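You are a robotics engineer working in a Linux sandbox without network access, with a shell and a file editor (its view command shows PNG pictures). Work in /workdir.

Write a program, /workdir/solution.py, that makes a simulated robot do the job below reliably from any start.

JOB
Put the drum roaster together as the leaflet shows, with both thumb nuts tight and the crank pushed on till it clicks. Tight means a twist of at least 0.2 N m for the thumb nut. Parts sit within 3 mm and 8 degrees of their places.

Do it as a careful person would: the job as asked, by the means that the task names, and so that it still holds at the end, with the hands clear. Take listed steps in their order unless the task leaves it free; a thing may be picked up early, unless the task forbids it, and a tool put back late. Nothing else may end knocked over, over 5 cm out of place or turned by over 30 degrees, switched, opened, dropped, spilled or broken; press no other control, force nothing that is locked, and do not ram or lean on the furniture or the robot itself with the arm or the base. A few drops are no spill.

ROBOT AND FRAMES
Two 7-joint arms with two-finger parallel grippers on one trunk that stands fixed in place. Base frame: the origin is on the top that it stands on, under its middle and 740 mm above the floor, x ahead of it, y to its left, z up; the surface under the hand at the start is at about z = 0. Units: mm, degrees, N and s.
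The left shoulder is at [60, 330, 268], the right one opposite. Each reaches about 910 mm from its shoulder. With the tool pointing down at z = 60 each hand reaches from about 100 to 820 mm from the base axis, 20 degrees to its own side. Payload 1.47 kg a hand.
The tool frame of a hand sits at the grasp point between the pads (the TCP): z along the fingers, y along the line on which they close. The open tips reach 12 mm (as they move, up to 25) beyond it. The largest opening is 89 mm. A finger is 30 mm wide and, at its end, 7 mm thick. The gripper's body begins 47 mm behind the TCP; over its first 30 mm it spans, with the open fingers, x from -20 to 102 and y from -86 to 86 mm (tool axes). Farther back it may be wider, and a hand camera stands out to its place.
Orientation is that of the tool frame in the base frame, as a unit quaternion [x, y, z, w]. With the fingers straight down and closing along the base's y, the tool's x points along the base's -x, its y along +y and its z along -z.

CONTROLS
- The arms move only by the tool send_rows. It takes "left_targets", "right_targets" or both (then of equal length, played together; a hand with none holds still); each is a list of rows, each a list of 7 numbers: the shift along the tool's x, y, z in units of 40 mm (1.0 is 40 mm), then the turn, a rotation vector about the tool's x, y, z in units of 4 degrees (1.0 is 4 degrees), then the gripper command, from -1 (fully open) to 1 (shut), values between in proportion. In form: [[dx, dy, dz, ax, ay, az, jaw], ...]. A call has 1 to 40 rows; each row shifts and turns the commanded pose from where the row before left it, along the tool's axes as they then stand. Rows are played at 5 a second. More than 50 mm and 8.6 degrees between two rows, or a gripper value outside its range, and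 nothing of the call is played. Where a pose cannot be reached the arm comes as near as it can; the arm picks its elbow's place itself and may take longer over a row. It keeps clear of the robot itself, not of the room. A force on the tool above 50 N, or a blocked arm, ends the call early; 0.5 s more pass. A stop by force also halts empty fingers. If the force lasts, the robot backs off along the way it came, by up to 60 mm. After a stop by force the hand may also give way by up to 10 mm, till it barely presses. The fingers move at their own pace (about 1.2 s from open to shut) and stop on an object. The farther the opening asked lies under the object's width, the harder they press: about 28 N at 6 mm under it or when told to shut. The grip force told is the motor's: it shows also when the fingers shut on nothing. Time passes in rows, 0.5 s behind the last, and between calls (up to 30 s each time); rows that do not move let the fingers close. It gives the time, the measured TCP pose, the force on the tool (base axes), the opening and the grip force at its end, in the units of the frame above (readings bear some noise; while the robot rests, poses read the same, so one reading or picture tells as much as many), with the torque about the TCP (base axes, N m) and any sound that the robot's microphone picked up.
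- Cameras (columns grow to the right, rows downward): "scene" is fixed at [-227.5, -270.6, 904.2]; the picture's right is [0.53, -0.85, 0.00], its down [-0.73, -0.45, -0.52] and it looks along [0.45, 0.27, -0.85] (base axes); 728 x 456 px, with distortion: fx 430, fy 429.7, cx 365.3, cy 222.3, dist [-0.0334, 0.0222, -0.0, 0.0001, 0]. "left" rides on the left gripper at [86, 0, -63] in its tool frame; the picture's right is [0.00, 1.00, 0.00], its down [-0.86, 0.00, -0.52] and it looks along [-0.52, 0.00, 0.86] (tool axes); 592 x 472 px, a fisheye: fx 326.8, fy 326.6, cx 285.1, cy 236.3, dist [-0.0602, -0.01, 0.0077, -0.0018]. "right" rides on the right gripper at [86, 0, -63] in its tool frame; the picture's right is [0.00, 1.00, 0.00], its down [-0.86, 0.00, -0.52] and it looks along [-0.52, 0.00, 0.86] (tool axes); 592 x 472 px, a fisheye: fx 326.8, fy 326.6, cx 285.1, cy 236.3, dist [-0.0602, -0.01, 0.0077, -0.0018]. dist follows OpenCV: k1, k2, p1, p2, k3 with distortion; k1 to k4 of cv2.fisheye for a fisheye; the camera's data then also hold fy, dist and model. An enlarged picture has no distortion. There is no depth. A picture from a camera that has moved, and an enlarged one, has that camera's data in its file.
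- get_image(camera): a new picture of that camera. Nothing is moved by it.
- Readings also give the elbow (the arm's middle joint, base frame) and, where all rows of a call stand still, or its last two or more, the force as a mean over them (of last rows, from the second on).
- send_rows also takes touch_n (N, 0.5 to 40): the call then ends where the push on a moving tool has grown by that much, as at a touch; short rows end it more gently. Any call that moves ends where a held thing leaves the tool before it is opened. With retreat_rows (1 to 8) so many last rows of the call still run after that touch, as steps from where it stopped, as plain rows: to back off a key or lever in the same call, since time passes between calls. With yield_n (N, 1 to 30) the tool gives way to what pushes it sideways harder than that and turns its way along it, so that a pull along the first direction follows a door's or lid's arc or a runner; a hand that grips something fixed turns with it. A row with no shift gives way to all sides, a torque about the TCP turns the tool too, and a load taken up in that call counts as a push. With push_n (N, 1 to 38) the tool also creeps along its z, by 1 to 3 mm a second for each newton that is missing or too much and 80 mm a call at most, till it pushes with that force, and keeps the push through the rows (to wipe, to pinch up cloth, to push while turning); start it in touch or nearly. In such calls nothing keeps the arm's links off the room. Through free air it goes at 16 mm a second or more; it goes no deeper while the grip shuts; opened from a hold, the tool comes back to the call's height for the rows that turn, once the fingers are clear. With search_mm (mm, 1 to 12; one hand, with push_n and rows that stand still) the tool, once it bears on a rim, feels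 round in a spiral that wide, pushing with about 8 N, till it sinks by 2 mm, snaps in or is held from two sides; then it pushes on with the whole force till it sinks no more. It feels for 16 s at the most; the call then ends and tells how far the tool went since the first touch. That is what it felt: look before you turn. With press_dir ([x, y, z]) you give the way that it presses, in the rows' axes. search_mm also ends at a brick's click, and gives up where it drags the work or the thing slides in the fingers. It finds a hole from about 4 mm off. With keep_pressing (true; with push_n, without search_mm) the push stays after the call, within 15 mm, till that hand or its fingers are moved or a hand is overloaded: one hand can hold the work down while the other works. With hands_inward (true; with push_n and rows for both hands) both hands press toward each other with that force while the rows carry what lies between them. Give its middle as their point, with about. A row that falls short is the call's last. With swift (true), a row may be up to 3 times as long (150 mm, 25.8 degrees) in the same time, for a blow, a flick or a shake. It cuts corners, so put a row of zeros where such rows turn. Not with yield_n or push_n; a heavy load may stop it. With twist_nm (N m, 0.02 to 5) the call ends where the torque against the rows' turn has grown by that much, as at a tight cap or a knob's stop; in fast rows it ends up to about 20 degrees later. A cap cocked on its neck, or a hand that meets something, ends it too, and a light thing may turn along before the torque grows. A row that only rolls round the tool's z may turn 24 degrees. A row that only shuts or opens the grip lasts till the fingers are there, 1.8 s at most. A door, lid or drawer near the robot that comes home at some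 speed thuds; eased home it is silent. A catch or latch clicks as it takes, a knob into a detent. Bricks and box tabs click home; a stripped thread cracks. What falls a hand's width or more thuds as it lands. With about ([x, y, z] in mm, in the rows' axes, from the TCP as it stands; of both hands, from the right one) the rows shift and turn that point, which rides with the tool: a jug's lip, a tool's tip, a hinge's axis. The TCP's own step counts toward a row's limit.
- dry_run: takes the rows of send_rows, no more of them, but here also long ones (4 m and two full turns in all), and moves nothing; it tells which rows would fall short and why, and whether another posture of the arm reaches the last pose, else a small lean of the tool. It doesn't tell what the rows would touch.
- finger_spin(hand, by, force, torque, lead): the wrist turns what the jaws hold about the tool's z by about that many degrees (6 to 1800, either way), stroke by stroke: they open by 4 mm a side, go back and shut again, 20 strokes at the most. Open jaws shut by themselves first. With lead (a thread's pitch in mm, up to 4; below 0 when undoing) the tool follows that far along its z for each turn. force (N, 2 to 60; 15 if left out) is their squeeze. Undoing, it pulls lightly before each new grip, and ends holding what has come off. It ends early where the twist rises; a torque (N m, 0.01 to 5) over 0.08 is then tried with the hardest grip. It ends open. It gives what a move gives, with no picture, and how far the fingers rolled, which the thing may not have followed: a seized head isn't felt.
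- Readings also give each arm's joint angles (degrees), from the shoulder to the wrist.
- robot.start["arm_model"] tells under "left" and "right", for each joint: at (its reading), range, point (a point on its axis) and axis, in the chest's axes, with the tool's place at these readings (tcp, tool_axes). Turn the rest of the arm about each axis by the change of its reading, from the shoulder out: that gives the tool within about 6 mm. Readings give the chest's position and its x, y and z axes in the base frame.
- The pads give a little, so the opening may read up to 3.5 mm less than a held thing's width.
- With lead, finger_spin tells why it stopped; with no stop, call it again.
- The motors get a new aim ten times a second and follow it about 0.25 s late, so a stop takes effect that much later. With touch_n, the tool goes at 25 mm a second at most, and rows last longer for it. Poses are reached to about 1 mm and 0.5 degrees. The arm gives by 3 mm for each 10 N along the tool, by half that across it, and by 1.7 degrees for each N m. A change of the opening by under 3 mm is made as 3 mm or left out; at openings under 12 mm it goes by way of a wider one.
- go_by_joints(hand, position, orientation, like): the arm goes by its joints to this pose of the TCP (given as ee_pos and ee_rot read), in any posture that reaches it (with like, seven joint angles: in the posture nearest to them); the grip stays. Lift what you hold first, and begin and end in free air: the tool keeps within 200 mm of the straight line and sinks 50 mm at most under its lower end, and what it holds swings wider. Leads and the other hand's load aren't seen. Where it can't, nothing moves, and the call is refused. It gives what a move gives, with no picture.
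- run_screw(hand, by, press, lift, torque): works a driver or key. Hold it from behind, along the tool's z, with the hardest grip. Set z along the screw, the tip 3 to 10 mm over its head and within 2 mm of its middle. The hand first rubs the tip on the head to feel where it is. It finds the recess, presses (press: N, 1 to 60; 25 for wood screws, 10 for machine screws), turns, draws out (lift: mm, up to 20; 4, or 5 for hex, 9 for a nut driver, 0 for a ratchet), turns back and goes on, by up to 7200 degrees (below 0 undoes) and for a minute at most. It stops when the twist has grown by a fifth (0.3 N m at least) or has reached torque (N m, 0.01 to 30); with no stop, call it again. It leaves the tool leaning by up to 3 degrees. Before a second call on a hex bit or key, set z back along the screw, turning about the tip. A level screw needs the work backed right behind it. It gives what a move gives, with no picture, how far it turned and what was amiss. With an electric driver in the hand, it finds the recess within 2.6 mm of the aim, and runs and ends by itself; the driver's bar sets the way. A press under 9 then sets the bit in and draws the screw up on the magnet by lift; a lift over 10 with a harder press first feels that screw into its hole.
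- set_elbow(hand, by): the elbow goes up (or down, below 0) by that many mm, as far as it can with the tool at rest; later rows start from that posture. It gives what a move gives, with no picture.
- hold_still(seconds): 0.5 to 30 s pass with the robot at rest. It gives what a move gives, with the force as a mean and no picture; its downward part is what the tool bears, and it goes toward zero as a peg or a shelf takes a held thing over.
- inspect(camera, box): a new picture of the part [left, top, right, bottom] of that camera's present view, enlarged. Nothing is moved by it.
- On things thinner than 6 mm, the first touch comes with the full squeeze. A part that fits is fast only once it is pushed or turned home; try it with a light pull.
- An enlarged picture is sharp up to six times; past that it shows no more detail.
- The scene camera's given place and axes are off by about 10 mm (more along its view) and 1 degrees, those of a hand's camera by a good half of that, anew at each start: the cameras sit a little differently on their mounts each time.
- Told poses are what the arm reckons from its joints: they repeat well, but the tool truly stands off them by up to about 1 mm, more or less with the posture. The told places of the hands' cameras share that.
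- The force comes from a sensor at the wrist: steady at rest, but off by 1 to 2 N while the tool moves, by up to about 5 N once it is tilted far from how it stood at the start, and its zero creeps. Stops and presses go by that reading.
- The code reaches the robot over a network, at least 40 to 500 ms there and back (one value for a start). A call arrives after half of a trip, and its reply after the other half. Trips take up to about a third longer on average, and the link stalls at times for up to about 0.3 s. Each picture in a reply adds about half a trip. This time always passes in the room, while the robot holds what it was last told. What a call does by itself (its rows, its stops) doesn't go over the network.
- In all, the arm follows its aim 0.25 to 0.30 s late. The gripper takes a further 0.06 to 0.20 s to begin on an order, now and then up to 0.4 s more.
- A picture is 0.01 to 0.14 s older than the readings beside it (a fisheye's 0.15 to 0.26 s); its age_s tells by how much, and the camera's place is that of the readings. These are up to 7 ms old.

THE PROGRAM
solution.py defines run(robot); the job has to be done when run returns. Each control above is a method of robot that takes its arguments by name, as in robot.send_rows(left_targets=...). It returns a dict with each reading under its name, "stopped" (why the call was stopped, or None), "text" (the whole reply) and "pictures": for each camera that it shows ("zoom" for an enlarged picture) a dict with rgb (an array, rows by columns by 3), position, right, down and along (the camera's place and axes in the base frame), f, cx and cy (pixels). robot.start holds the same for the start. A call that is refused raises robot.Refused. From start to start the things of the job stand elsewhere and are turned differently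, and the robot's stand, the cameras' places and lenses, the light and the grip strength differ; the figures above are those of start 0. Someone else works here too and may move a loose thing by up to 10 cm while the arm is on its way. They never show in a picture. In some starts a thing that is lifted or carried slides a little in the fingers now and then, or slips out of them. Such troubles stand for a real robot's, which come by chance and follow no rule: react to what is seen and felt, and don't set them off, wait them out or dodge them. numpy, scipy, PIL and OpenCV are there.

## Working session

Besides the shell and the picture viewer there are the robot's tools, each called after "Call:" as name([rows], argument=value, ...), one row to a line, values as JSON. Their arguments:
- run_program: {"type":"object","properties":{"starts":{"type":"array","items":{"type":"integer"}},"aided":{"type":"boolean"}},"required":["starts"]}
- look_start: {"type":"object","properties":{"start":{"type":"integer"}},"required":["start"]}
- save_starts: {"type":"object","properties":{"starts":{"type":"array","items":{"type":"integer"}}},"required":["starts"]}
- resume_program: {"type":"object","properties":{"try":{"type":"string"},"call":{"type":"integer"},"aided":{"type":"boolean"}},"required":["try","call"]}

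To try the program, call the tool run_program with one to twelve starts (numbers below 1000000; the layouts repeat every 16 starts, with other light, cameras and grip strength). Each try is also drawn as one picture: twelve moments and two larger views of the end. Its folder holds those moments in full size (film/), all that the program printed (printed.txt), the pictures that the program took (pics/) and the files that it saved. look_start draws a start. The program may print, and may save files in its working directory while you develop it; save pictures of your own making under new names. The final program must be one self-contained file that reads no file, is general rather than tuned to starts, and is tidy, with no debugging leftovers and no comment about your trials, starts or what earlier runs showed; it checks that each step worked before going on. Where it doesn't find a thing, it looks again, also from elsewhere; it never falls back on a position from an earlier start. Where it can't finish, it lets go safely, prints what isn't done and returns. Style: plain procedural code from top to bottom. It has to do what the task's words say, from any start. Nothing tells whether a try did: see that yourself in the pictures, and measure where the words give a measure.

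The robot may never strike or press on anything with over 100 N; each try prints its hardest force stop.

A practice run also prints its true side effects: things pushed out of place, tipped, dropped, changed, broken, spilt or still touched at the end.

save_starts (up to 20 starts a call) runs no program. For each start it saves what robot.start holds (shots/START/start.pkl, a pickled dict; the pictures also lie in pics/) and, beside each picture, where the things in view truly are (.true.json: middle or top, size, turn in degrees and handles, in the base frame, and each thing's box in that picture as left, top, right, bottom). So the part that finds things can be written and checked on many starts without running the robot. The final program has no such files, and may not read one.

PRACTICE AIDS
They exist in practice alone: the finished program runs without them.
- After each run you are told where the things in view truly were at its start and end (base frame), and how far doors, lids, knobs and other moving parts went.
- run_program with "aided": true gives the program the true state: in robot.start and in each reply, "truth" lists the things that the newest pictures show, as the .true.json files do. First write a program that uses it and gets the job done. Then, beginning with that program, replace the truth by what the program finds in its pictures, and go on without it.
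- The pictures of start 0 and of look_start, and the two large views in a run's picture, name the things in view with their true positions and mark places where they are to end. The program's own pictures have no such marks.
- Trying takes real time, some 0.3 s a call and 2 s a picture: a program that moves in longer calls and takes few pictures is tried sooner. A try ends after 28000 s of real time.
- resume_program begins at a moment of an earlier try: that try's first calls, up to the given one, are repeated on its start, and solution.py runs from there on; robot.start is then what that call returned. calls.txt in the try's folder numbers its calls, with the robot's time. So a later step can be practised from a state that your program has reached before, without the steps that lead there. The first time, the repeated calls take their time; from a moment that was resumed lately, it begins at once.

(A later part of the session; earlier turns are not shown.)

```bash
cd /workdir && cat src/c_detect.py src/d_arms.py
```

```text
# ---------------------------------------------------------------- finding things on the bench
# Pictures are projected onto level planes. A thing's top face shows true to shape on the plane at its
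# own height, where a template of its edges and of its contrast with the bench's colour picks it out.

TEMPLATES = {  # colour, level, levels of the edges used, turns to try, filled rectangles or a filled ring
    "stand": ("brass", PLATE, (-1, 7), span(30, 3) - 90, [(-35, 35, -56, -40)]),
    "leaflet": ("any", 0, (0, 0), span(35, 1) - 90, [(-210, 210, 0, 16)]),
    "pan": ("steel", 18, (17, 19), np.arange(0, 180, 4), [(-55, 55, -29, 29)]),
    "burner": ("brass", 30, (28, 33), [0], (11, 21)),
    "ring": ("black", 18, (17, 19), [0], (13.5, 17)),
    "screen": ("steel", 95, (94, 96), np.arange(0, 360, 3), [(-62, 62, 10, 13), (-62, -59, -13, 13), (59, 62, -13, 13)]),
    "drum": ("any", DRUM_REST, (0, 0), np.arange(0, 180, 5), [(-48, 48, -45, 45), (-76, 76, -11, 11), (-100, 100, -5, 5)]),
    "cap": ("brass", 14, (13, 15), np.arange(0, 180, 7.5), [(-8, 8, -27, 27)]),
    "nut": ("steel", 14, (13, 15), [0], (3, 12.3)),
    "crank": ("red", 11, (0, 0), np.arange(0, 360, 6), [(0, 21, -11, 11), (1, 7, 0, 61), (7, 58, 44, 64)]),
}
LEAST_SCORE = {"drum": 0.45, "screen": 0.95, "pan": 1.0, "burner": 0.65, "crank": 0.33, "cap": 0.85, "nut": 0.95, "ring": 0.65}


def ramp(value, start, end):
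    return np.clip((value - start) / (end - start), 0, 1).astype(np.float32)


def colour_map(view, colour):
    """Per pixel, how far it has a colour (0 to 1). Colours are judged against that of the bare bench."""
    if "colours" not in view:
        rgb = cv2.GaussianBlur(view["rgb"].astype(np.float32), (0, 0), 0.6) + 8
        ratio, lit = np.log(rgb[..., 0] / rgb[..., 1]), rgb[..., 1] > 35
        bench = np.median(rgb[lit & (ratio < np.percentile(ratio[lit], 8) + 0.12)], 0)
        red, green, blue = np.log(rgb / bench).transpose(2, 0, 1)
        warm, yellow = red - green, green - blue
        covered = ramp(warm, 0.14, 0.34)
        view["colours"] = {"any": covered, "bare": 1 - covered, "black": ramp(green, -0.3, -0.7),
                           "steel": covered * ramp(green, -0.5, -0.2) * ramp(yellow, 0.4, 0.2) * ramp(warm, 1.0, 0.8),
                           "brass": covered * np.maximum(ramp(yellow, 0.2, 0.5), 0.7 * ramp(rgb[..., 0], 235, 255)),
                           "red": ramp(warm, 0.55, 0.8)}
    return view["colours"][colour]


def level_grid(area, level, cell):
    xs, ys = np.meshgrid(np.arange(area[0], area[1], cell), np.arange(area[2], area[3], cell), indexing="ij")
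    return np.stack([xs, ys, np.full(xs.shape, level)], -1).astype(np.float32)


def top_view(views, area, level, colour):
    """Edge directions (as doubled angles) and a colour on a level plane, in cells of 2 mm; and which were seen."""
    grid = level_grid(area, level, 2)
    total, weights = np.zeros(grid.shape, np.float32), np.full(grid.shape[:2], 1e-9, np.float32)
    for view in views:
        pixels = project(view, grid).astype(np.float32)
        eye = camera_pose(view)[:3, 3]
        rays = np.linalg.norm(grid - eye, axis=2)
        seen = in_picture(view, pixels) & (sample(unobstructed(view), pixels) > 0.5) & (rays < 2.2 * (eye[2] - level))
        fine = sample(tones(view), cv2.resize(pixels, None, fx=2, fy=2))
        gx, gy = (cv2.Sobel(fine, cv2.CV_32F, 1 - d, d) / 8 for d in (1, 0))
        xx, yy, xy = (gx * gx).sum(2), (gy * gy).sum(2), (gx * gy).sum(2)
        field = cv2.resize(np.dstack([xx - yy, 2 * xy]) / (xx + yy + 40)[..., None], grid.shape[1::-1],
                           interpolation=cv2.INTER_AREA)
        weight = seen * (eye[2] - level) ** 2 / rays ** 4 * 1e5
        total += np.dstack([field, sample(colour_map(view, colour), pixels)]) * weight[..., None]
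        weights += weight
    return total / weights[..., None], weights > 1e-6


def template(kind, turn):
    _, _, (low, high), _, filled = TEMPLATES[kind]
    spin = frame(rz=turn)
    edges = SHAPES[kind]["edges"]
    edges = edges[(edges[:, 2] > low) & (edges[:, 2] < high) & (abs(edges[:, 5]) < 0.1)]
    half = int(max(np.abs(filled).max() * 1.2, np.abs(edges[:, :2]).max(initial=0) * 1.2) / 2) + 7
    local = transform(inverse(spin), level_grid((-2 * half, 2 * half + 1) * 2, 0, 2))
    if isinstance(filled, tuple):
        radius = np.linalg.norm(local, axis=2)
        inside = np.minimum(radius - filled[0], filled[1] - radius) if filled[0] else filled[1] - radius
    else:
        x, y = local[..., 0], local[..., 1]
        inside = np.max([np.min([x - x0, x1 - x, y - y0, y1 - y], 0) for x0, x1, y0, y1 in filled], 0)
    core, halo = np.clip(inside + 0.5, 0, 1), (inside < -2) & (inside > -10)
    if kind == "leaflet":
        halo &= local[..., 1] < 12
    pattern = np.zeros((*inside.shape, 3), np.float32)
    pattern[..., 2] = core / core.sum() - halo / halo.sum()
    cells = np.rint(transform(spin, edges[:, :3])[:, :2] / 2).astype(int) + half
    tx, ty = transform(spin, edges[:, 3:])[:, :2].T
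    np.add.at(pattern, (cells[:, 0], cells[:, 1]), np.c_[ty * ty - tx * tx, -2 * tx * ty, 0 * tx] / max(len(edges), 1))
    return pattern


def candidates(kind, views, area, count):
    """The poses in an area where a kind of thing may stand, best first, with their scores."""
    colour, level, _, turns, _ = TEMPLATES[kind]
    half = len(template(kind, 0)) // 2
    field, known = top_view(views, np.add(area, np.array([-2, 2, -2, 2]) * half), level, colour)
    best, best_turn = -1.0, 0.0
    for turn in turns:
        score = cv2.matchTemplate(field, template(kind, turn), cv2.TM_CCORR)
        best, best_turn = np.maximum(best, score), np.where(score > best, turn, best_turn)
    best[~known[half:-half, half:-half]] = -1
    found = []
    for _ in range(count):
        i, j = np.unravel_index(best.argmax(), best.shape)
        height = level if kind in ("stand", "drum", "crank") else 0
        found.append((frame((area[0] + 2 * i, area[2] + 2 * j, height), rz=best_turn[i, j]), float(best[i, j])))
        cv2.circle(best, (int(j), int(i)), max(10, half // 2), -1, -1)
    return found


def clearest(views, point, blockers, count):
    """The views that show a place best: from near and from above."""
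    def merit(view):
        eye, pixel = camera_pose(view)[:3, 3], project(view, point[None, None])
        seen = in_picture(view, pixel).all() and sample(unobstructed(view), pixel).all()
        return seen * (eye[2] - point[2]) / np.sum((eye - point) ** 2) * (1 - 0.9 * hidden(blockers, point[None], eye)[0])
    return sorted(views, key=merit, reverse=True)[:count]


def on_bench(kind, pose, views, slack, blockers):
    """Refine the pose of a thing that stands on the bench, within slack mm. Returns it with its support."""
    turns = span(1.5 * slack, 3) if len(TEMPLATES[kind][3]) > 1 else [0]
    pose = match(kind, pose, views, (span(slack, 1.5), span(slack, 1.5), [0]), turns, blockers)
    lean = 3 if kind == "crank" else 0.2
    return fit(kind, pose, views, (3, 3, 0.5, lean, lean, 3 if len(turns) > 1 else 0.01), blockers=blockers)


def overlaps(thing, others):
    inner = transform(thing["pose"], SHAPES[thing["kind"]]["edges"][:, :3] * (0.8, 0.8, 0.5) + (0, 0, 3))
    return (distances([solid for o in others for solid in solids_of(o)], inner) < 0).mean() > 0.15


def identify(kind, views, area, count, known):
    """Up to count things of a kind in an area, apart from the known things."""
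    blockers = [solid for thing in known for solid in solids_of(thing)]
    found = []
    for pose, score in candidates(kind, views, area, count + 4):
        if score < LEAST_SCORE[kind] or overlaps({"kind": kind, "pose": pose}, known):
            continue
        best = clearest(views, np.r_[pose[:2, 3], TEMPLATES[kind][1]], blockers, 4)
        pose, support = on_bench(kind, pose, best, 6, blockers)
        if kind == "drum":
            pose = max(pose, pose @ frame(rz=180), key=lambda p: fit("spline", p, best, [0.3] * 6, (1.5, 0.8))[1])
        print("   ", kind, untwist(pose).round(1), round(score, 2), round(support, 2))
        if support > 0.3:
            found.append((score * support, {"kind": kind, "pose": pose}))
    things = []
    for _, thing in sorted(found, key=lambda item: -item[0]):
        if not overlaps(thing, things):
            things.append(thing)
    return things[:count]
# ---------------------------------------------------------------- the arms

def note(reply):
    state["reading"] = reply
    state["sounds"] = state.get("sounds", "") + str(reply.get("heard", ""))
    return reply


def reading(hand, name):
    return np.array(state["reading"][f"{hand}_{name}"], float)


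def tool_pose(hand):
    pose = frame(reading(hand, "ee_pos"))
    pose[:3, :3] = Rotation.from_quat(reading(hand, "ee_rot")).as_matrix()
    return pose


def opening_of(hand):
    return float(reading(hand, "grip_width"))


def joints_of(hand):
    return reading(hand, "joint angles")


def other(hand):
    return HANDS[hand == HANDS[0]]


def side_of(hand):
    return 1 if hand == "left" else -1


def bearing_of(hand, point):
    return np.degrees(np.arctan2(*(point - state["arms"][hand]["shoulder"])[1::-1]))


def downward(at=(0, 0, 0), yaw=0.0, lean=0.0):
    """A tool pose with the fingers down. Its camera is toward the robot at yaw 0, and a lean raises it."""
    return frame(at, ry=180 + lean, rz=yaw)


def arm_model(start, hand):
    model = {key: np.array(value, float) for key, value in start["arm_model"][hand].items()}
    model["tool"] = frame(model["tcp"])
    model["tool"][:3, :3] = Rotation.from_matrix(model["tool_axes"].T).as_matrix()
    model["chest"] = frame(start["chest position"])
    model["shoulder"] = transform(model["chest"], model["point"][1])
    return model


def arm_frames(hand, joints):
    """The tool pose, a point on each joint's axis, and the axes, at the given joint angles."""
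    model = state["arms"][hand]
    turn, shift, points, axes = AXES, model["chest"][:3, 3], [], []
    for point, axis, angle in zip(model["point"], model["axis"], np.radians(joints - model["at"])):
        points.append(turn @ point + shift)
        axes.append(turn @ axis)
        turn = turn @ cv2.Rodrigues(axis * angle)[0]
        shift = points[-1] - turn @ point
    pose = frame(shift)
    pose[:3, :3] = turn
    return pose @ model["tool"], np.array(points), np.array(axes)


def solve(hand, pose, joints, movable=(1, 1, 1, 1, 1, 1, 1)):
    """Joint angles near the given ones that put the tool at a pose; None if there are none within range."""
    for _ in range(30):
        tool, points, axes = arm_frames(hand, joints)
        error = np.r_[pose[:3, 3] - tool[:3, 3], 200 * cv2.Rodrigues(pose[:3, :3] @ tool[:3, :3].T)[0].ravel()]
        if np.linalg.norm(error) < 0.3:
            joints = np.r_[joints[:6], (joints[6] + 180) % 360 - 180]
            low, high = state["arms"][hand]["range"].T
            margin = np.array([8, 5, 8, 4, 8, 5, 12])
            return joints if (joints > low + margin).all() and (joints < high - margin).all() and joints[3] > 35 else None
        jacobian = np.c_[np.cross(axes, tool[:3, 3] - points), 200 * axes].T * movable
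        step = np.degrees(jacobian.T @ np.linalg.solve(jacobian @ jacobian.T + 100 * np.eye(6), error))
        joints = joints + step * min(1, 25 / max(abs(step).max(), 1e-9))
    return None


def posture(hand, pose):
    """The elbow-up joint angles for a tool pose."""
    wrist = transform(pose, (0, 0, -200)) - state["arms"][hand]["shoulder"]
    bearing, yaw = np.degrees(np.arctan2([wrist[1], -pose[0, 1]], [wrist[0], pose[1, 1]]))
    sign = -side_of(hand)
    seed = np.array([sign * bearing, -10, 0, 120, 0, 60, (sign * (bearing - yaw)) % 360 - 180])
    return solve(hand, pose, seed, (1, 1, 0, 1, 1, 1, 1))


def arm_balls(hand, joints):
    """Balls (x, y, z, radius) that cover the base with the upper arm, the forearm, and the wrist."""
    tool, points, axes = arm_frames(hand, joints)
    shoulder, elbow, wrist = points[1], points[3], points[5]
    forearm = wrist + axes[4] * ((elbow - wrist) @ axes[4])

    def chain(a, b, radius):
        count = 2 + int(np.linalg.norm(b - a) / 35)
        return np.c_[np.linspace(a, b, count), np.full(count, radius)]

    def wide(centre, axis, radius):
        return chain(centre - 45 * axis, centre + 45 * axis, radius)

    return (np.r_[chain(shoulder * (1, 1, 0), shoulder, 52), chain(shoulder, points[2], 55), wide(shoulder, axes[1], 55),
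                  wide(0.7 * shoulder + 0.3 * points[2], axes[1], 55)],
            np.r_[wide(elbow, axes[3], 58), wide(0.7 * forearm + 0.3 * wrist, axes[3], 45), chain(forearm, wrist, 50)],
            np.r_[wide(wrist, axes[5], 45), chain(*transform(tool, [(0, 0, -170), (0, 0, -280)]), 45)])


# ---------------------------------------------------------------- keeping clear

def ball_gap(a, b):
    return (cdist(a[:, :3], b[:, :3]) - a[:, 3:] - b[:, 3]).min()


def parking(hand):
    """The posture in which an arm waits: as far to its own side as the walls leave room."""
    for bearing in side_of(hand) * np.array([45, 30, 15, 0, -15]):
        pose = frame(state["arms"][hand]["shoulder"], rz=bearing) @ downward((380, 0, 130), 180)
        joints = posture(hand, pose)
        balls = np.concatenate(arm_balls(hand, joints)[1:])
        if (distances(state["walls"], balls[:, :3]) - balls[:, 3]).min() > 90:
            break
    return joints


def surroundings(hand, without=None, parked=False):
    """What a hand has to keep clear of: solids, points on their edges, and the other arm, as it is or parked."""
    things = [thing for thing in state["things"] if thing is not without]
    idle = other(hand)
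    joints = parking(idle) if parked else joints_of(idle)
    fixed = state["walls"] + TRUNK["solids"] + solids_at(hand_shape(89), arm_frames(idle, joints)[0])
    fixed += [solid for thing in things if thing["kind"] == "leaflet" for solid in solids_of(thing)]
    loose = [thing for thing in things if thing["kind"] != "leaflet"]
    return {"solids": [solid - (0, 0, 0, 8) for solid in fixed] + [s for thing in loose for s in solids_of(thing)],
            "points": np.concatenate([state["clutter"]] + [points_of(thing) for thing in loose]),
            "balls": np.concatenate(arm_balls(idle, joints))}


def hand_clearance(tool, opening, scene, load=None):
    """The least distance of the hand, and of the (kind, grip) that it holds, from the solids around."""
    form = hand_shape(round(opening))
    points, solids = transform(tool, form["skin"]), solids_at(form, tool)
    least = points[form["skin"][:, 2] < -30, 2].min() - 5
    if load:
        points = np.r_[points, transform(tool @ load[1], SHAPES[load[0]]["edges"][:, :3])]
        solids = solids + solids_at(SHAPES[load[0]], tool @ load[1])
        least = min(least, (cdist(points[::4], scene["balls"][:, :3]) - scene["balls"][:, 3]).min() - 10)
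    centre = transform(tool, (0, 0, -40))
    reach = np.linalg.norm(points - centre, axis=1).max() + 30
    near = [s for s, d in zip(scene["solids"], per_solid(scene["solids"], centre[None])[:, 0]) if d < reach]
    corners = scene["points"][np.linalg.norm(scene["points"] - centre, axis=1) < reach]
    return min(least, distances(near, points).min(), distances(solids, corners).min(initial=1e3))


def arm_clearance(hand, joints, opening, scene):
    """The least distance of the arm from its surroundings, and of the hand from both arms."""
    upper, fore, wrist = arm_balls(hand, joints)
    balls = np.r_[upper[upper[:, 2] > 200], fore, wrist]
    skin = transform(arm_frames(hand, joints)[0], hand_shape(round(opening))["skin"][::3])
    skin = np.c_[skin, np.zeros(len(skin))]
    return min((distances(scene["solids"], balls[:, :3]) - balls[:, 3]).min(),
               ball_gap(np.r_[balls, skin], scene["balls"]) - 45, ball_gap(np.r_[wrist, skin], upper) - 8)


def clearance(hand, joints, opening, scene, load=None):
    return min(hand_clearance(arm_frames(hand, joints)[0], opening, scene, load),
               arm_clearance(hand, joints, opening, scene))


def line_clearance(hand, poses, opening, scene, load=None):
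    """The clearance along poses that the hand passes from the elbow-up posture at the first; -99 if out of reach."""
    joints, least = posture(hand, poses[0]), 1e3
    for pose in poses:
        joints = None if joints is None else solve(hand, pose, joints)
        if joints is None or least < -2:
            return -99.0
        least = min(least, clearance(hand, joints, opening, scene, load))
    return least


# ---------------------------------------------------------------- moving

def send(hand, rows, **options):
    for first in range(0, len(rows), 40):
        reply = note(state["robot"].send_rows(**{f"{hand}_targets": rows[first:first + 40]}, **options))
        if reply["stopped"]:
            break
    return reply["stopped"]


def still_rows(hand, count):
    return [[0.0] * 6 + [state["jaw"][hand]]] * count


def rows_to(hand, goal, step):
    start = tool_pose(hand)
    turn, shift = untwist(inverse(start) @ goal)[3:], goal[:3, 3] - start[:3, 3]
    count = int(np.ceil(max(1, np.linalg.norm(shift) / step, np.linalg.norm(turn) / min(7, step / 2))))
    axes = [(start @ twist(np.r_[0, 0, 0, turn * i / count]))[:3, :3] for i in range(count)]
    return [np.r_[shift @ a / 40 / count, turn / 4 / count, state["jaw"][hand]].tolist() for a in axes]


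def glide(hand, goal, step=25):
    """Move in a straight line through free air."""
    stopped = send(hand, rows_to(hand, goal, step) + still_rows(hand, 2))
    if stopped or gap(tool_pose(hand), goal)[0] > 8:
        raise Trouble(f"the {hand} hand did not get through: {stopped or 'out of reach'}")


def settle(hand, goal, step=15):
    """Move to a pose, unless the hand is there, and correct what is left of the error."""
    for _ in range(3):
        error = untwist(inverse(tool_pose(hand)) @ goal)
        if abs(error[:3]).max() < 0.65 and abs(error[3:]).max() < 0.4:
            break
        glide(hand, tool_pose(hand) @ twist(error * (1 if abs(error).max() > 1.5 else 0.6)), step)


def feel(hand, goal, force, step=4):
    """Move in a straight line until the hand touches something. Tells whether it did."""
    return bool(send(hand, rows_to(hand, goal, step) + still_rows(hand, 1), touch_n=force))


def set_opening(hand, width):
    state["jaw"][hand] = float(np.clip(1 - width / 44.5, -1, 1))
    send(hand, still_rows(hand, 3))


def joint_path(start, end):
    return np.linspace(start, end, 2 + int(abs((end - start) * (2, 2, 1, 2, 1, 1, 0.6)).max() / 6))


def overhead(hand, pose):
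    """A pose above the given one and well away from the arm's own base."""
    outward = (pose[:3, 3] - state["arms"][hand]["shoulder"]) * (1, 1, 0)
    radius = np.linalg.norm(outward)
    return shifted(pose, outward * (np.clip(radius, 260, 600) / radius - 1) + (0, 0, max(0, 270 - pose[2, 3])))


def route(hand, goal, load=None, without=None):
    """Postures by which the hand gets to a pose with room to spare; None if there are none."""
    scene, opening, here = surroundings(hand, without), opening_of(hand), joints_of(hand)
    there = posture(hand, goal)
    if there is None:
        return None
    rise, fall = (solve(hand, overhead(hand, pose), q) for pose, q in ((tool_pose(hand), here), (goal, there)))
    middle = posture(hand, downward((330, side_of(hand) * 230, 340), 180))
    at_ends = min(clearance(hand, q, opening, scene, load) - 2 for q in (here, there))
    best, most_room = None, min(8, at_ends)
    for stops in ([], [rise], [fall], [rise, fall], [rise, middle, fall], [middle, fall], [rise, middle], [middle]):
        if any(q is None for q in stops):
            continue
        stops, room = [here] + stops + [there], 1e3
        for q in np.concatenate([joint_path(a, b)[1:] for a, b in zip(stops, stops[1:])]):
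            room = min(room, clearance(hand, q, opening, scene, load))
            if room <= most_room:
                break
        else:
            best, most_room = stops, room + 1
            if room >= min(25, at_ends):
                break
    return best and [q for a, b in zip(best, best[1:]) for q in np.linspace(a, b, 2 + int(abs(b - a)[0] / 75))[1:]]


def travel(hand, goal, load=None, without=None):
    stops = route(hand, goal, load, without)
    if stops is None:
        raise Trouble(f"no free way for the {hand} hand")
    for joints in stops:
        pose = goal if joints is stops[-1] else arm_frames(hand, joints)[0]
        if max(gap(tool_pose(hand), pose)) < 1.5:
            continue
        reply = note(state["robot"].go_by_joints(hand=hand, position=pose[:3, 3].tolist(), like=joints.tolist(),
                                                 orientation=Rotation.from_matrix(pose[:3, :3]).as_quat().tolist()))
        if reply["stopped"]:
            raise Trouble(f"the {hand} hand was stopped: {reply['stopped']}")
    send(hand, still_rows(hand, 2))


def park(hand):
    pose = arm_frames(hand, parking(hand))[0]
    if gap(tool_pose(hand), pose)[0] > 20:
        travel(hand, pose)


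def look_at(hand, point, distance, yaws, leans):
    """Point a hand's camera at a place from the first free direction of those given. Tells whether it could."""
    scene, lens = surroundings(hand), state["lens"][hand]
    focus = transform(inverse(lens["tool"]) @ lens["told"], (0, 0, distance))
    for yaw, lean in itertools.product(yaws, leans):
        pose = downward(point, yaw, lean) @ frame(-focus)
        if line_clearance(hand, [pose], opening_of(hand), scene) > 25 and attempt(travel, hand, pose):
            return True
    return False
```

```bash
cd /workdir && cat src/e_survey.py src/f_handling.py
```

```text
# ---------------------------------------------------------------- getting to know the bench

def stand_in(views):
    """The stand's rough pose in the wide view that shows it best, or None."""
    found = []
    for view in views:
        for pose, _ in candidates("stand", [view], (150, 560, -400, 400), 3):
            pose = match("stand", pose, [view], (span(4, 2), span(4, 2), span(12, 4)), span(2, 2))
            found.append(fit("stand", pose, [view], (4, 4, 6, 1, 1, 2), reaches=(4, 2, 1.2)))
    pose, support = max(found, key=lambda item: item[1])
    print("stand", [round(s, 2) for _, s in found])
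    return frame((*pose[:2, 3], PLATE), rz=heading(pose)) if support > 0.4 else None


def find_room(views):
    """Note the leaflet, and put walls where the bare bench ends behind and to the right of the stand."""
    stand = state["stand"]["pose"]
    state["things"] = [thing for thing in state["things"] if thing["kind"] != "leaflet"]
    x, y = stand[:2, 3]
    pose, score = candidates("leaflet", views, (x + 60, x + 320, y - 250, y + 250), 1)[0]
    if score > 0.6:
        state["things"].append({"kind": "leaflet", "pose": pose})
    local = level_grid((0, 900, -300, 700), -PLATE, 5)
    bare = np.zeros(local.shape[:2], np.float32)
    for view in views:
        pixels = project(view, transform(stand, local))
        bare = np.maximum(bare, sample(colour_map(view, "bare") * unobstructed(view), pixels) * in_picture(view, pixels))
    bare = cv2.morphologyEx(np.uint8(bare > 0.7), cv2.MORPH_OPEN, np.ones((7, 7))) > 0
    right, back = local[bare.sum(1) > 12, 0, 0].max(initial=300), local[0, bare.sum(0) > 12, 1].max(initial=200)
    state["walls"] = [np.array([plane]) @ inverse(stand) for plane in ((-1, 0, 0, right - 10), (0, -1, 0, back - 10))]
    print("walls", right, back, "leaflet", pose[:2, 3], heading(pose), score)


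def calibrate(hand):
    """Find how a hand's camera truly sits, by looking at the stand from all sides."""
    stand, sightings = state["stand"], []
    bearing = bearing_of(hand, stand["pose"][:3, 3])
    for yaw, lean in ((50, 30), (60, -5), (140, 10), (215, 28), (300, 10), (260, 0), (100, 20)):
        yaws = bearing + side_of(hand) * yaw + np.array([0, 20, -20])
        if len(sightings) == 5 or not look_at(hand, raised(stand["pose"], 55)[:3, 3], 320, yaws, (lean, 20)):
            continue
        state["views"].append(wide_view(hand))
        view = close_view(hand, points_of(stand), 20)
        pose = match("stand", stand["pose"], [view], (span(20, 2.5), span(20, 2.5), span(15, 5)), span(2, 2))
        pose, support = fit("stand", pose, [view], (4, 4, 6, 1, 1, 2), reaches=(5, 3, 1.5, 0.8, 0.6))
        print(hand, "cal", yaw, untwist(pose).round(2), round(support, 2))
        if support > 0.4:
            sightings.append((view, inverse(camera_pose(view)) @ pose))
    if len(sightings) < 3:
        raise Trouble(f"the {hand} camera could not be calibrated")

    def errors(values):
        back = inverse(frame(values[6:9], rz=values[9]) @ frame((0, 0, 50)))
        misfits = [untwist(back @ view["told"] @ twist(values[:6]) @ seen @ frame((0, 0, 50))) for view, seen in sightings]
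        return np.r_[(misfits / np.array([0.2, 0.2, 0.3, 0.07, 0.07, 0.05])).ravel(),
                     values[:6] / (6, 6, 10, 0.7, 0.7, 0.7), (values[8] - PLATE) / 0.7]

    result = least_squares(errors, np.r_[np.zeros(6), stand["pose"][:3, 3], heading(stand["pose"])], loss="soft_l1")
    print(hand, "mount", result.x.round(2), "worst", abs(result.fun).max().round(1))
    state["mount"][hand] = twist(result.x[:6])
    stand["pose"] = stand[hand] = frame(result.x[6:9], rz=result.x[9])


def sweep(hand):
    """Wide views of a hand's half of the bench, back to the robot's feet."""
    for x, y, yaw in ((150, 90, 180), (130, 200, 135), (230, 400, 180)):
        side = side_of(hand)
        if look_at(hand, (x, side * y, 0), 400, -side * yaw + np.array([0, 30, -30, 60, -60]), (15, 0, 30)):
            state["views"].append(wide_view(hand))


def kit_area():
    x, y = state["stand"]["pose"][:2, 3]
    return -60, x + 260, y - 540, y + 500


def take_stock(views):
    """Add the parts that are not yet accounted for and that the views show."""
    for kind in LEAST_SCORE:
        missing = 1 + (kind in ("cap", "nut")) - sum(thing["kind"] == kind for thing in state["things"])
        if missing:
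            found = identify(kind, views, kit_area(), missing, state["things"])
            state["things"] += found
            if kind == "drum" and found and not any(thing["kind"] == "drum rest" for thing in state["things"]):
                state["things"].append({"kind": "drum rest", "pose": raised(found[0]["pose"], -DRUM_REST)})


def loose(kind):
    return [thing for thing in state["things"] if thing["kind"] == kind and not thing.get("seated")]


def forget(thing):
    state["things"] = [known for known in state["things"] if known is not thing]
    state["last seen"][thing["kind"]] = thing["pose"][:2, 3]


def search_for(kind):
    """Look for a missing part: from two sides where it was last seen, then all over the bench."""
    count, views = len(loose(kind)), []
    last = state["last seen"].get(kind, state["stand"]["pose"][:2, 3])
    spots = level_grid(np.add(kit_area(), (190, 0, 130, 0)), 0, 260).reshape(-1, 3)
    for spot in [np.r_[last, 0]] + sorted(spots, key=lambda spot: np.linalg.norm(spot[:2] - last)):
        hand = min(HANDS, key=lambda h: abs(np.linalg.norm((spot - state["arms"][h]["shoulder"])[:2]) - 380))
        attempt(park, other(hand))
        for yaw in (120, 240):
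            yaws = bearing_of(hand, spot) + yaw + np.array([0, 30, -30, 60, -60])
            if look_at(hand, spot, 360, yaws, (20, 0)):
                views.append(wide_view(hand))
        take_stock(views)
        if len(loose(kind)) > count:
            return
    raise Trouble(f"the {kind} is nowhere to be seen")


def begin(robot):
    note(robot.start)
    state.update(robot=robot, things=[], walls=[], failed=[], clutter=np.zeros((0, 3)), jaw=dict.fromkeys(HANDS, -1.0),
                 mount=dict.fromkeys(HANDS, frame()), arms={hand: arm_model(robot.start, hand) for hand in HANDS},
                 lens={hand: make_view(robot.start["pictures"][hand], hand) for hand in HANDS}, plan=None)
    state["views"], state["last seen"] = list(state["lens"].values()), {}
    pose = stand_in(state["views"])
    state["stand"] = {"kind": "stand", "pose": pose}
    state["things"].append(state["stand"])
    find_room(state["views"])
    for hand in HANDS:
        park(other(hand))
        calibrate(hand)
        sweep(hand)
    find_room(state["views"])
    take_stock(state["views"])
# ---------------------------------------------------------------- choosing grasps
# A hold is a spot between the fingertips in the part's frame, the hand's yaws there and the part's width.

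ALL_ROUND = np.arange(0, 360, 20)
SYMMETRY = {"pan": (0, 180), "cap": (0, 180), "burner": ALL_ROUND, "ring": ALL_ROUND, "nut": ALL_ROUND}
FITTING_HOLDS = {
    "pan": [((0, 0, 4.5), (90,), 50)],
    "burner": [((0, 0, 12), (90,), 42)],
    "ring": [((0, 0, 3.5), (90,), 34.8)],
    "screen": [((0, 11.7, 70), (0, 180), 2.6)],
    "drum": [((69, 0, -5.5), (180,), 22), ((-69, 0, -5.5), (0,), 22)],
    "cap": [((0, 0, 2.5), (180,), 54)],
    "nut": [((0, 0, 3.5), (90,), 25)],
    "crank": [((23.5, 0, -8.5), (0, 180), 22)],
}
OTHER_HOLDS = {
    "pan": [((x, 0, 3), (0, 180), 58) for x in (0, 25)] + [((53.8, 0, 5), (90, 270), 2.4)],
    "screen": [((x, 11.7, 70), (0, 180), 2.6) for x in (-35, 35)] + [((x, -8, 70), (90, 270), 2.6) for x in (-60.7, 60.7)],
    "cap": [((0, 0, 2.5), (90,), 16)],
    "crank": [((30, 54, -8.5), (0, 180), 21), ((10.5, 0, -8.5), (90, 270), 21), ((30, 54, -8.5), (90, 270), 58)],
}
HOVER, PLAY = 70.0, 12.0


def grasp_pose(spot, yaw, lean, width):
    """The tool in the part's frame, with the low corner of its fingertips close to the spot."""
    corner = 12 * np.clip(lean / 30, -1, 1)
    lift = (15 - abs(corner)) * np.sin(np.radians(abs(lean)))
    return raised(downward(spot, yaw, lean), lift) @ frame((corner, 0, -tip_depth(width)))


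def approach(tool, length=HOVER):
    return [tool @ frame((0, 0, -back)) for back in np.linspace(length, 0, 2 + int(length / 25))]


def pick_clearance(plan, pose, scene):
    """How much room there is to come down on a part at a pose, and to lift it."""
    hand, opening, poses = plan["hand"], plan["width"] + PLAY, approach(pose @ inverse(plan["grip"]))
    least = hand_clearance(poses[-1], opening, scene)
    if least > 1:
        least = line_clearance(hand, poses, opening, scene)
    if least > 1:
        least = min(least, *[hand_clearance(p, plan["width"], scene, load_of(plan)) + 4 for p in poses[:-1]])
    return least


def load_of(plan):
    return plan["thing"]["kind"], plan["grip"]


def plans_for(thing, holds, lean, seat=None):
    """The ways to pick a part up, roomiest first. With a seat, only those in which the hand can reach that too."""
    kind, plans = thing["kind"], []
    itself = {"solids": SHAPES[kind]["solids"], "points": SHAPES[kind]["edges"][:, :3]}
    for hand in HANDS:
        scene = surroundings(hand, thing, parked=True)
        for spot, yaws, width in holds:
            for yaw in yaws:
                tool = grasp_pose(spot, yaw, lean, width)
                fingers = solids_at(hand_shape(round(width + PLAY)), tool)
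                if lean and distances(fingers, itself["points"]).min() < 1:
                    continue
                if seat is not None and any(posture(hand, raised(seat @ tool, z)) is None for z in (0, 100)):
                    continue
                for spin in SYMMETRY.get(kind, (0,)):
                    plan = {"thing": thing, "hand": hand, "grip": inverse(tool), "width": width, "spin": frame(rz=spin)}
                    pose = thing["pose"] @ plan["spin"]
                    room = pick_clearance(plan, pose, scene)
                    if room > 2:
                        joints = posture(hand, pose @ tool)
                        strain = 99 if joints is None else abs(joints[3] - 135) / 15 + max(0, abs(joints[6]) - 110) / 20
                        failures = sum(h == hand and max(gap(p, pose @ tool)) < 20 for h, p in state["failed"])
                        plans.append(plan | {"merit": min(room, 15) - strain - 12 * failures})
    return sorted(plans, key=lambda plan: -plan["merit"])


def open_places(thing):
    """Places on the bare bench with plenty of room around them, nearest to a part first."""
    area = kit_area()
    field, known = top_view(state["views"], area, 0, "bare")
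    bare = cv2.medianBlur(np.uint8(known & (field[..., 2] > 0.4)), 5)
    roomy = 2 * cv2.distanceTransform(bare, cv2.DIST_L2, 3)[::12, ::12]
    places = level_grid(area, 3, 2)[::12, ::12]
    size = np.linalg.norm(np.ptp(SHAPES[thing["kind"]]["edges"][:, :2], axis=0)) / 2
    places = places[roomy > size + 15]
    solids = [solid for o in state["things"] if o is not thing for solid in solids_of(o)]
    places = places[np.minimum(distances(solids, places), distances(solids, places + (0, 0, 50))) > size + 25]
    return sorted(places, key=lambda place: np.linalg.norm(place - thing["pose"][:3, 3]))


def better_place(plan, seat):
    """A pose on the bench where a held part can be put down and then taken in the way that its seat needs."""
    thing, hand = plan["thing"], plan["hand"]
    kind, shoulder = thing["kind"], state["arms"][hand]["shoulder"]
    scene, lying, present = surroundings(hand, thing, parked=True), thing["pose"], state["things"]
    middle = points_of(thing).mean(0)
    state["things"] = present + [{"kind": k, "pose": seat_of(k)} for k in ("screen", "drum") if loose(k)]
    try:
        for place in [p for p in open_places(thing) if 250 < np.linalg.norm((p - shoulder)[:2]) < 600][:60]:
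            for turn in (0, 45, -45, 90, -90, 135, -135, 180):
                thing["pose"] = frame((*place[:2], 0), rz=turn) @ shifted(lying, -middle * (1, 1, 0))
                if pick_clearance(plan, thing["pose"] @ plan["spin"], scene) > 12 and any(
                        p["merit"] > 8 for p in plans_for(thing, FITTING_HOLDS[kind], 0, seat)):
                    return thing["pose"] @ plan["spin"]
    finally:
        thing["pose"], state["things"] = lying, present
    return None


def any_plans(thing, enough):
    """Ways to pick a part up in any hold, with the hand leaning no more than it must."""
    holds, plans = FITTING_HOLDS[thing["kind"]] + OTHER_HOLDS.get(thing["kind"], []), []
    for lean in (0, 15, 25, 35, -15, 45, 55):
        if not any(plan["merit"] > enough for plan in plans):
            plans += [plan | {"merit": plan["merit"] - abs(lean) / 8} for plan in plans_for(thing, holds, lean)]
    return sorted(plans, key=lambda plan: -plan["merit"])


def moving_plan(thing, seat):
    """A way to move a part to a better place, or None."""
    for plan in any_plans(thing, 9)[:6]:
        place = better_place(plan, seat)
        if place is not None:
            return plan | {"place": place}
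    return None


def choose_plan(things, seat):
    """A grasp that suits the seat, or else one to move a part to a better place first."""
    kind = things[0]["kind"]
    direct = [plan for thing in things for plan in plans_for(thing, FITTING_HOLDS[kind], 0, seat)]
    direct.sort(key=lambda plan: -plan["merit"])
    if kind != "drum" and not (direct and direct[0]["merit"] > 0):
        for thing in things:
            plan = moving_plan(thing, seat)
            if plan:
                return plan
    if not direct:
        raise Trouble(f"there is no room to grasp the {kind}")
    return direct[0]


# ---------------------------------------------------------------- picking up and putting down

def blockers_for(thing):
    return [solid for o in state["things"] if o is not thing and gap(o["pose"], thing["pose"])[0] < 350
            for solid in solids_of(o)]


def sight(hand, thing, slack):
    """Measure closely where a part stands on the bench, within slack mm of where it was."""
    view = close_view(hand, points_of(thing), slack + 6)
    pose, support = on_bench(thing["kind"], thing["pose"], [view], slack, blockers_for(thing))
    print("  sight", thing["kind"], untwist(inverse(thing["pose"]) @ pose).round(2), round(support, 2))
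    if support < 0.42:
        raise Trouble(f"the {thing['kind']} is not where it was")
    thing["pose"] = pose


def pick_up(plan):
    hand, thing, width = plan["hand"], plan["thing"], plan["width"]
    kind = thing["kind"]
    thing["pose"], state["plan"] = thing["pose"] @ plan["spin"], plan

    def tool(back):
        return thing["pose"] @ inverse(plan["grip"]) @ frame((0, 0, -back))

    plan["aim"] = tool(0)
    park(other(hand))
    set_opening(hand, width + PLAY)
    travel(hand, tool(HOVER))
    for back, slack in ((25, 9), (0, 3)):
        sight(hand, thing, slack)
        if feel(hand, tool(back), 6, 5):
            raise Trouble(f"the fingers met something on the way to the {kind}")
    if kind == "drum":
        glide(hand, tool(0) @ frame((-2.5, 0, 0)), 2)
    set_opening(hand, 0)
    if not max(width - 3.5, 0.5) < opening_of(hand) < width + 2:
        raise Trouble(f"the {kind} was not grasped properly")
    start = tool_pose(hand)
    plan["grip"] = shifted(plan["grip"], (inverse(start) @ thing["pose"] - plan["grip"])[:3, 3] * (1, 0, 1))
    plan.update(held=True, origin=thing["pose"], first_grip=plan["grip"])
    glide(hand, raised(start, 8), 4)
    glide(hand, start @ frame((0, 0, -HOVER)), 15)
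    check_grip(plan)


def holding(plan):
    return plan.get("held") and opening_of(plan["hand"]) > plan["width"] / 4


def measure_grip(plan, view=None):
    """Measure how the part sits in the hand, where it may have slid. Tells whether it was seen there."""
    hand, thing = plan["hand"], plan["thing"]
    kind, tool = thing["kind"], tool_pose(hand)
    thing["pose"] = tool @ plan["grip"]
    views, blockers = [view or close_view(hand, points_of(thing), 16)], blockers_for(thing)
    pads = tool @ frame((0, 0, tip_depth(plan["width"]) - 6), rx=90)
    pose, support = fit(kind, thing["pose"], views, (0.7, 0.5, 0.5, 0.5, 1, 1.5), (2, 1.2, 0.8, 0.5), blockers, pads)
    slid = match(kind, thing["pose"], views, (span(12, 1.5), span(12, 1.5), [0]), span(24, 3), blockers, pads)
    slid, slid_support = fit(kind, slid, views, (2, 2, 0.5, 0.5, 1, 3), (2, 1.2, 0.8, 0.5), blockers, pads)
    print("  grip", kind, untwist(inverse(pads) @ pose @ inverse(thing["pose"]) @ pads).round(2), round(support, 2), untwist(inverse(pads) @ slid @ inverse(thing["pose"]) @ pads).round(1), round(slid_support, 2))
    if slid_support > support + 0.08:
        pose, support = slid, slid_support
    if support > 0.35:
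        thing["pose"], plan["grip"] = pose, inverse(tool) @ pose
    return support > 0.35


def check_grip(plan, view=None):
    kind = plan["thing"]["kind"]
    if not holding(plan) or not measure_grip(plan, view):
        raise Trouble(f"the {kind} has slipped")
    distance, angle = gap(inverse(plan["grip"]), inverse(plan["first_grip"]))
    if distance > 12 or angle > 12:
        raise Trouble(f"the {kind} has slid too far in the fingers")


def let_go(plan, back):
    hand, thing = plan["hand"], plan["thing"]
    thing["pose"], plan["held"] = tool_pose(hand) @ plan["grip"], False
    set_opening(hand, opening_of(hand) + 5)
    glide(hand, tool_pose(hand) @ frame((0, 0, -back)), 15)


def put_down(plan, place):
    hand = plan["hand"]
    travel(hand, place @ inverse(plan["grip"]) @ frame((0, 0, -HOVER)), load_of(plan), plan["thing"])
    measure_grip(plan)
    tool = place @ inverse(plan["grip"])
    feel(hand, raised(tool, 5), 6, 5)
    feel(hand, raised(tool, -8), 3, 1)
    if not holding(plan):
        raise Trouble(f"the {plan['thing']['kind']} has slipped")
    let_go(plan, HOVER)
    sight(hand, plan["thing"], 6)
    state["plan"] = None


def back_off(hand):
    """Open the fingers a little and draw the hand back till it is clear of everything."""
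    set_opening(hand, opening_of(hand) + 5)
    for _ in range(4):
        if tool_pose(hand)[2, 3] < 130 or hand_clearance(tool_pose(hand), opening_of(hand), surroundings(hand)) < 15:
            glide(hand, tool_pose(hand) @ frame((0, 0, -40)), 15)


def recover():
    """After trouble: put down what is still in the hand, or else look where the part is now."""
    plan = state["plan"]
    if plan is None:
        return
    hand, thing = plan["hand"], plan["thing"]
    state["failed"].append((hand, plan["aim"]))
    send(hand, still_rows(hand, 5))
    if holding(plan) and attempt(put_down, plan, plan.get("place", plan["origin"])):
        return
    if holding(plan):
        feel(hand, raised(tool_pose(hand), -tool_pose(hand)[2, 3]), 4, 4)
    if plan.get("held"):
        thing["pose"] = tool_pose(hand) @ plan["grip"]
    state["plan"] = None
    forget(thing)
    attempt(back_off, hand)
    attempt(search_for, thing["kind"])
```

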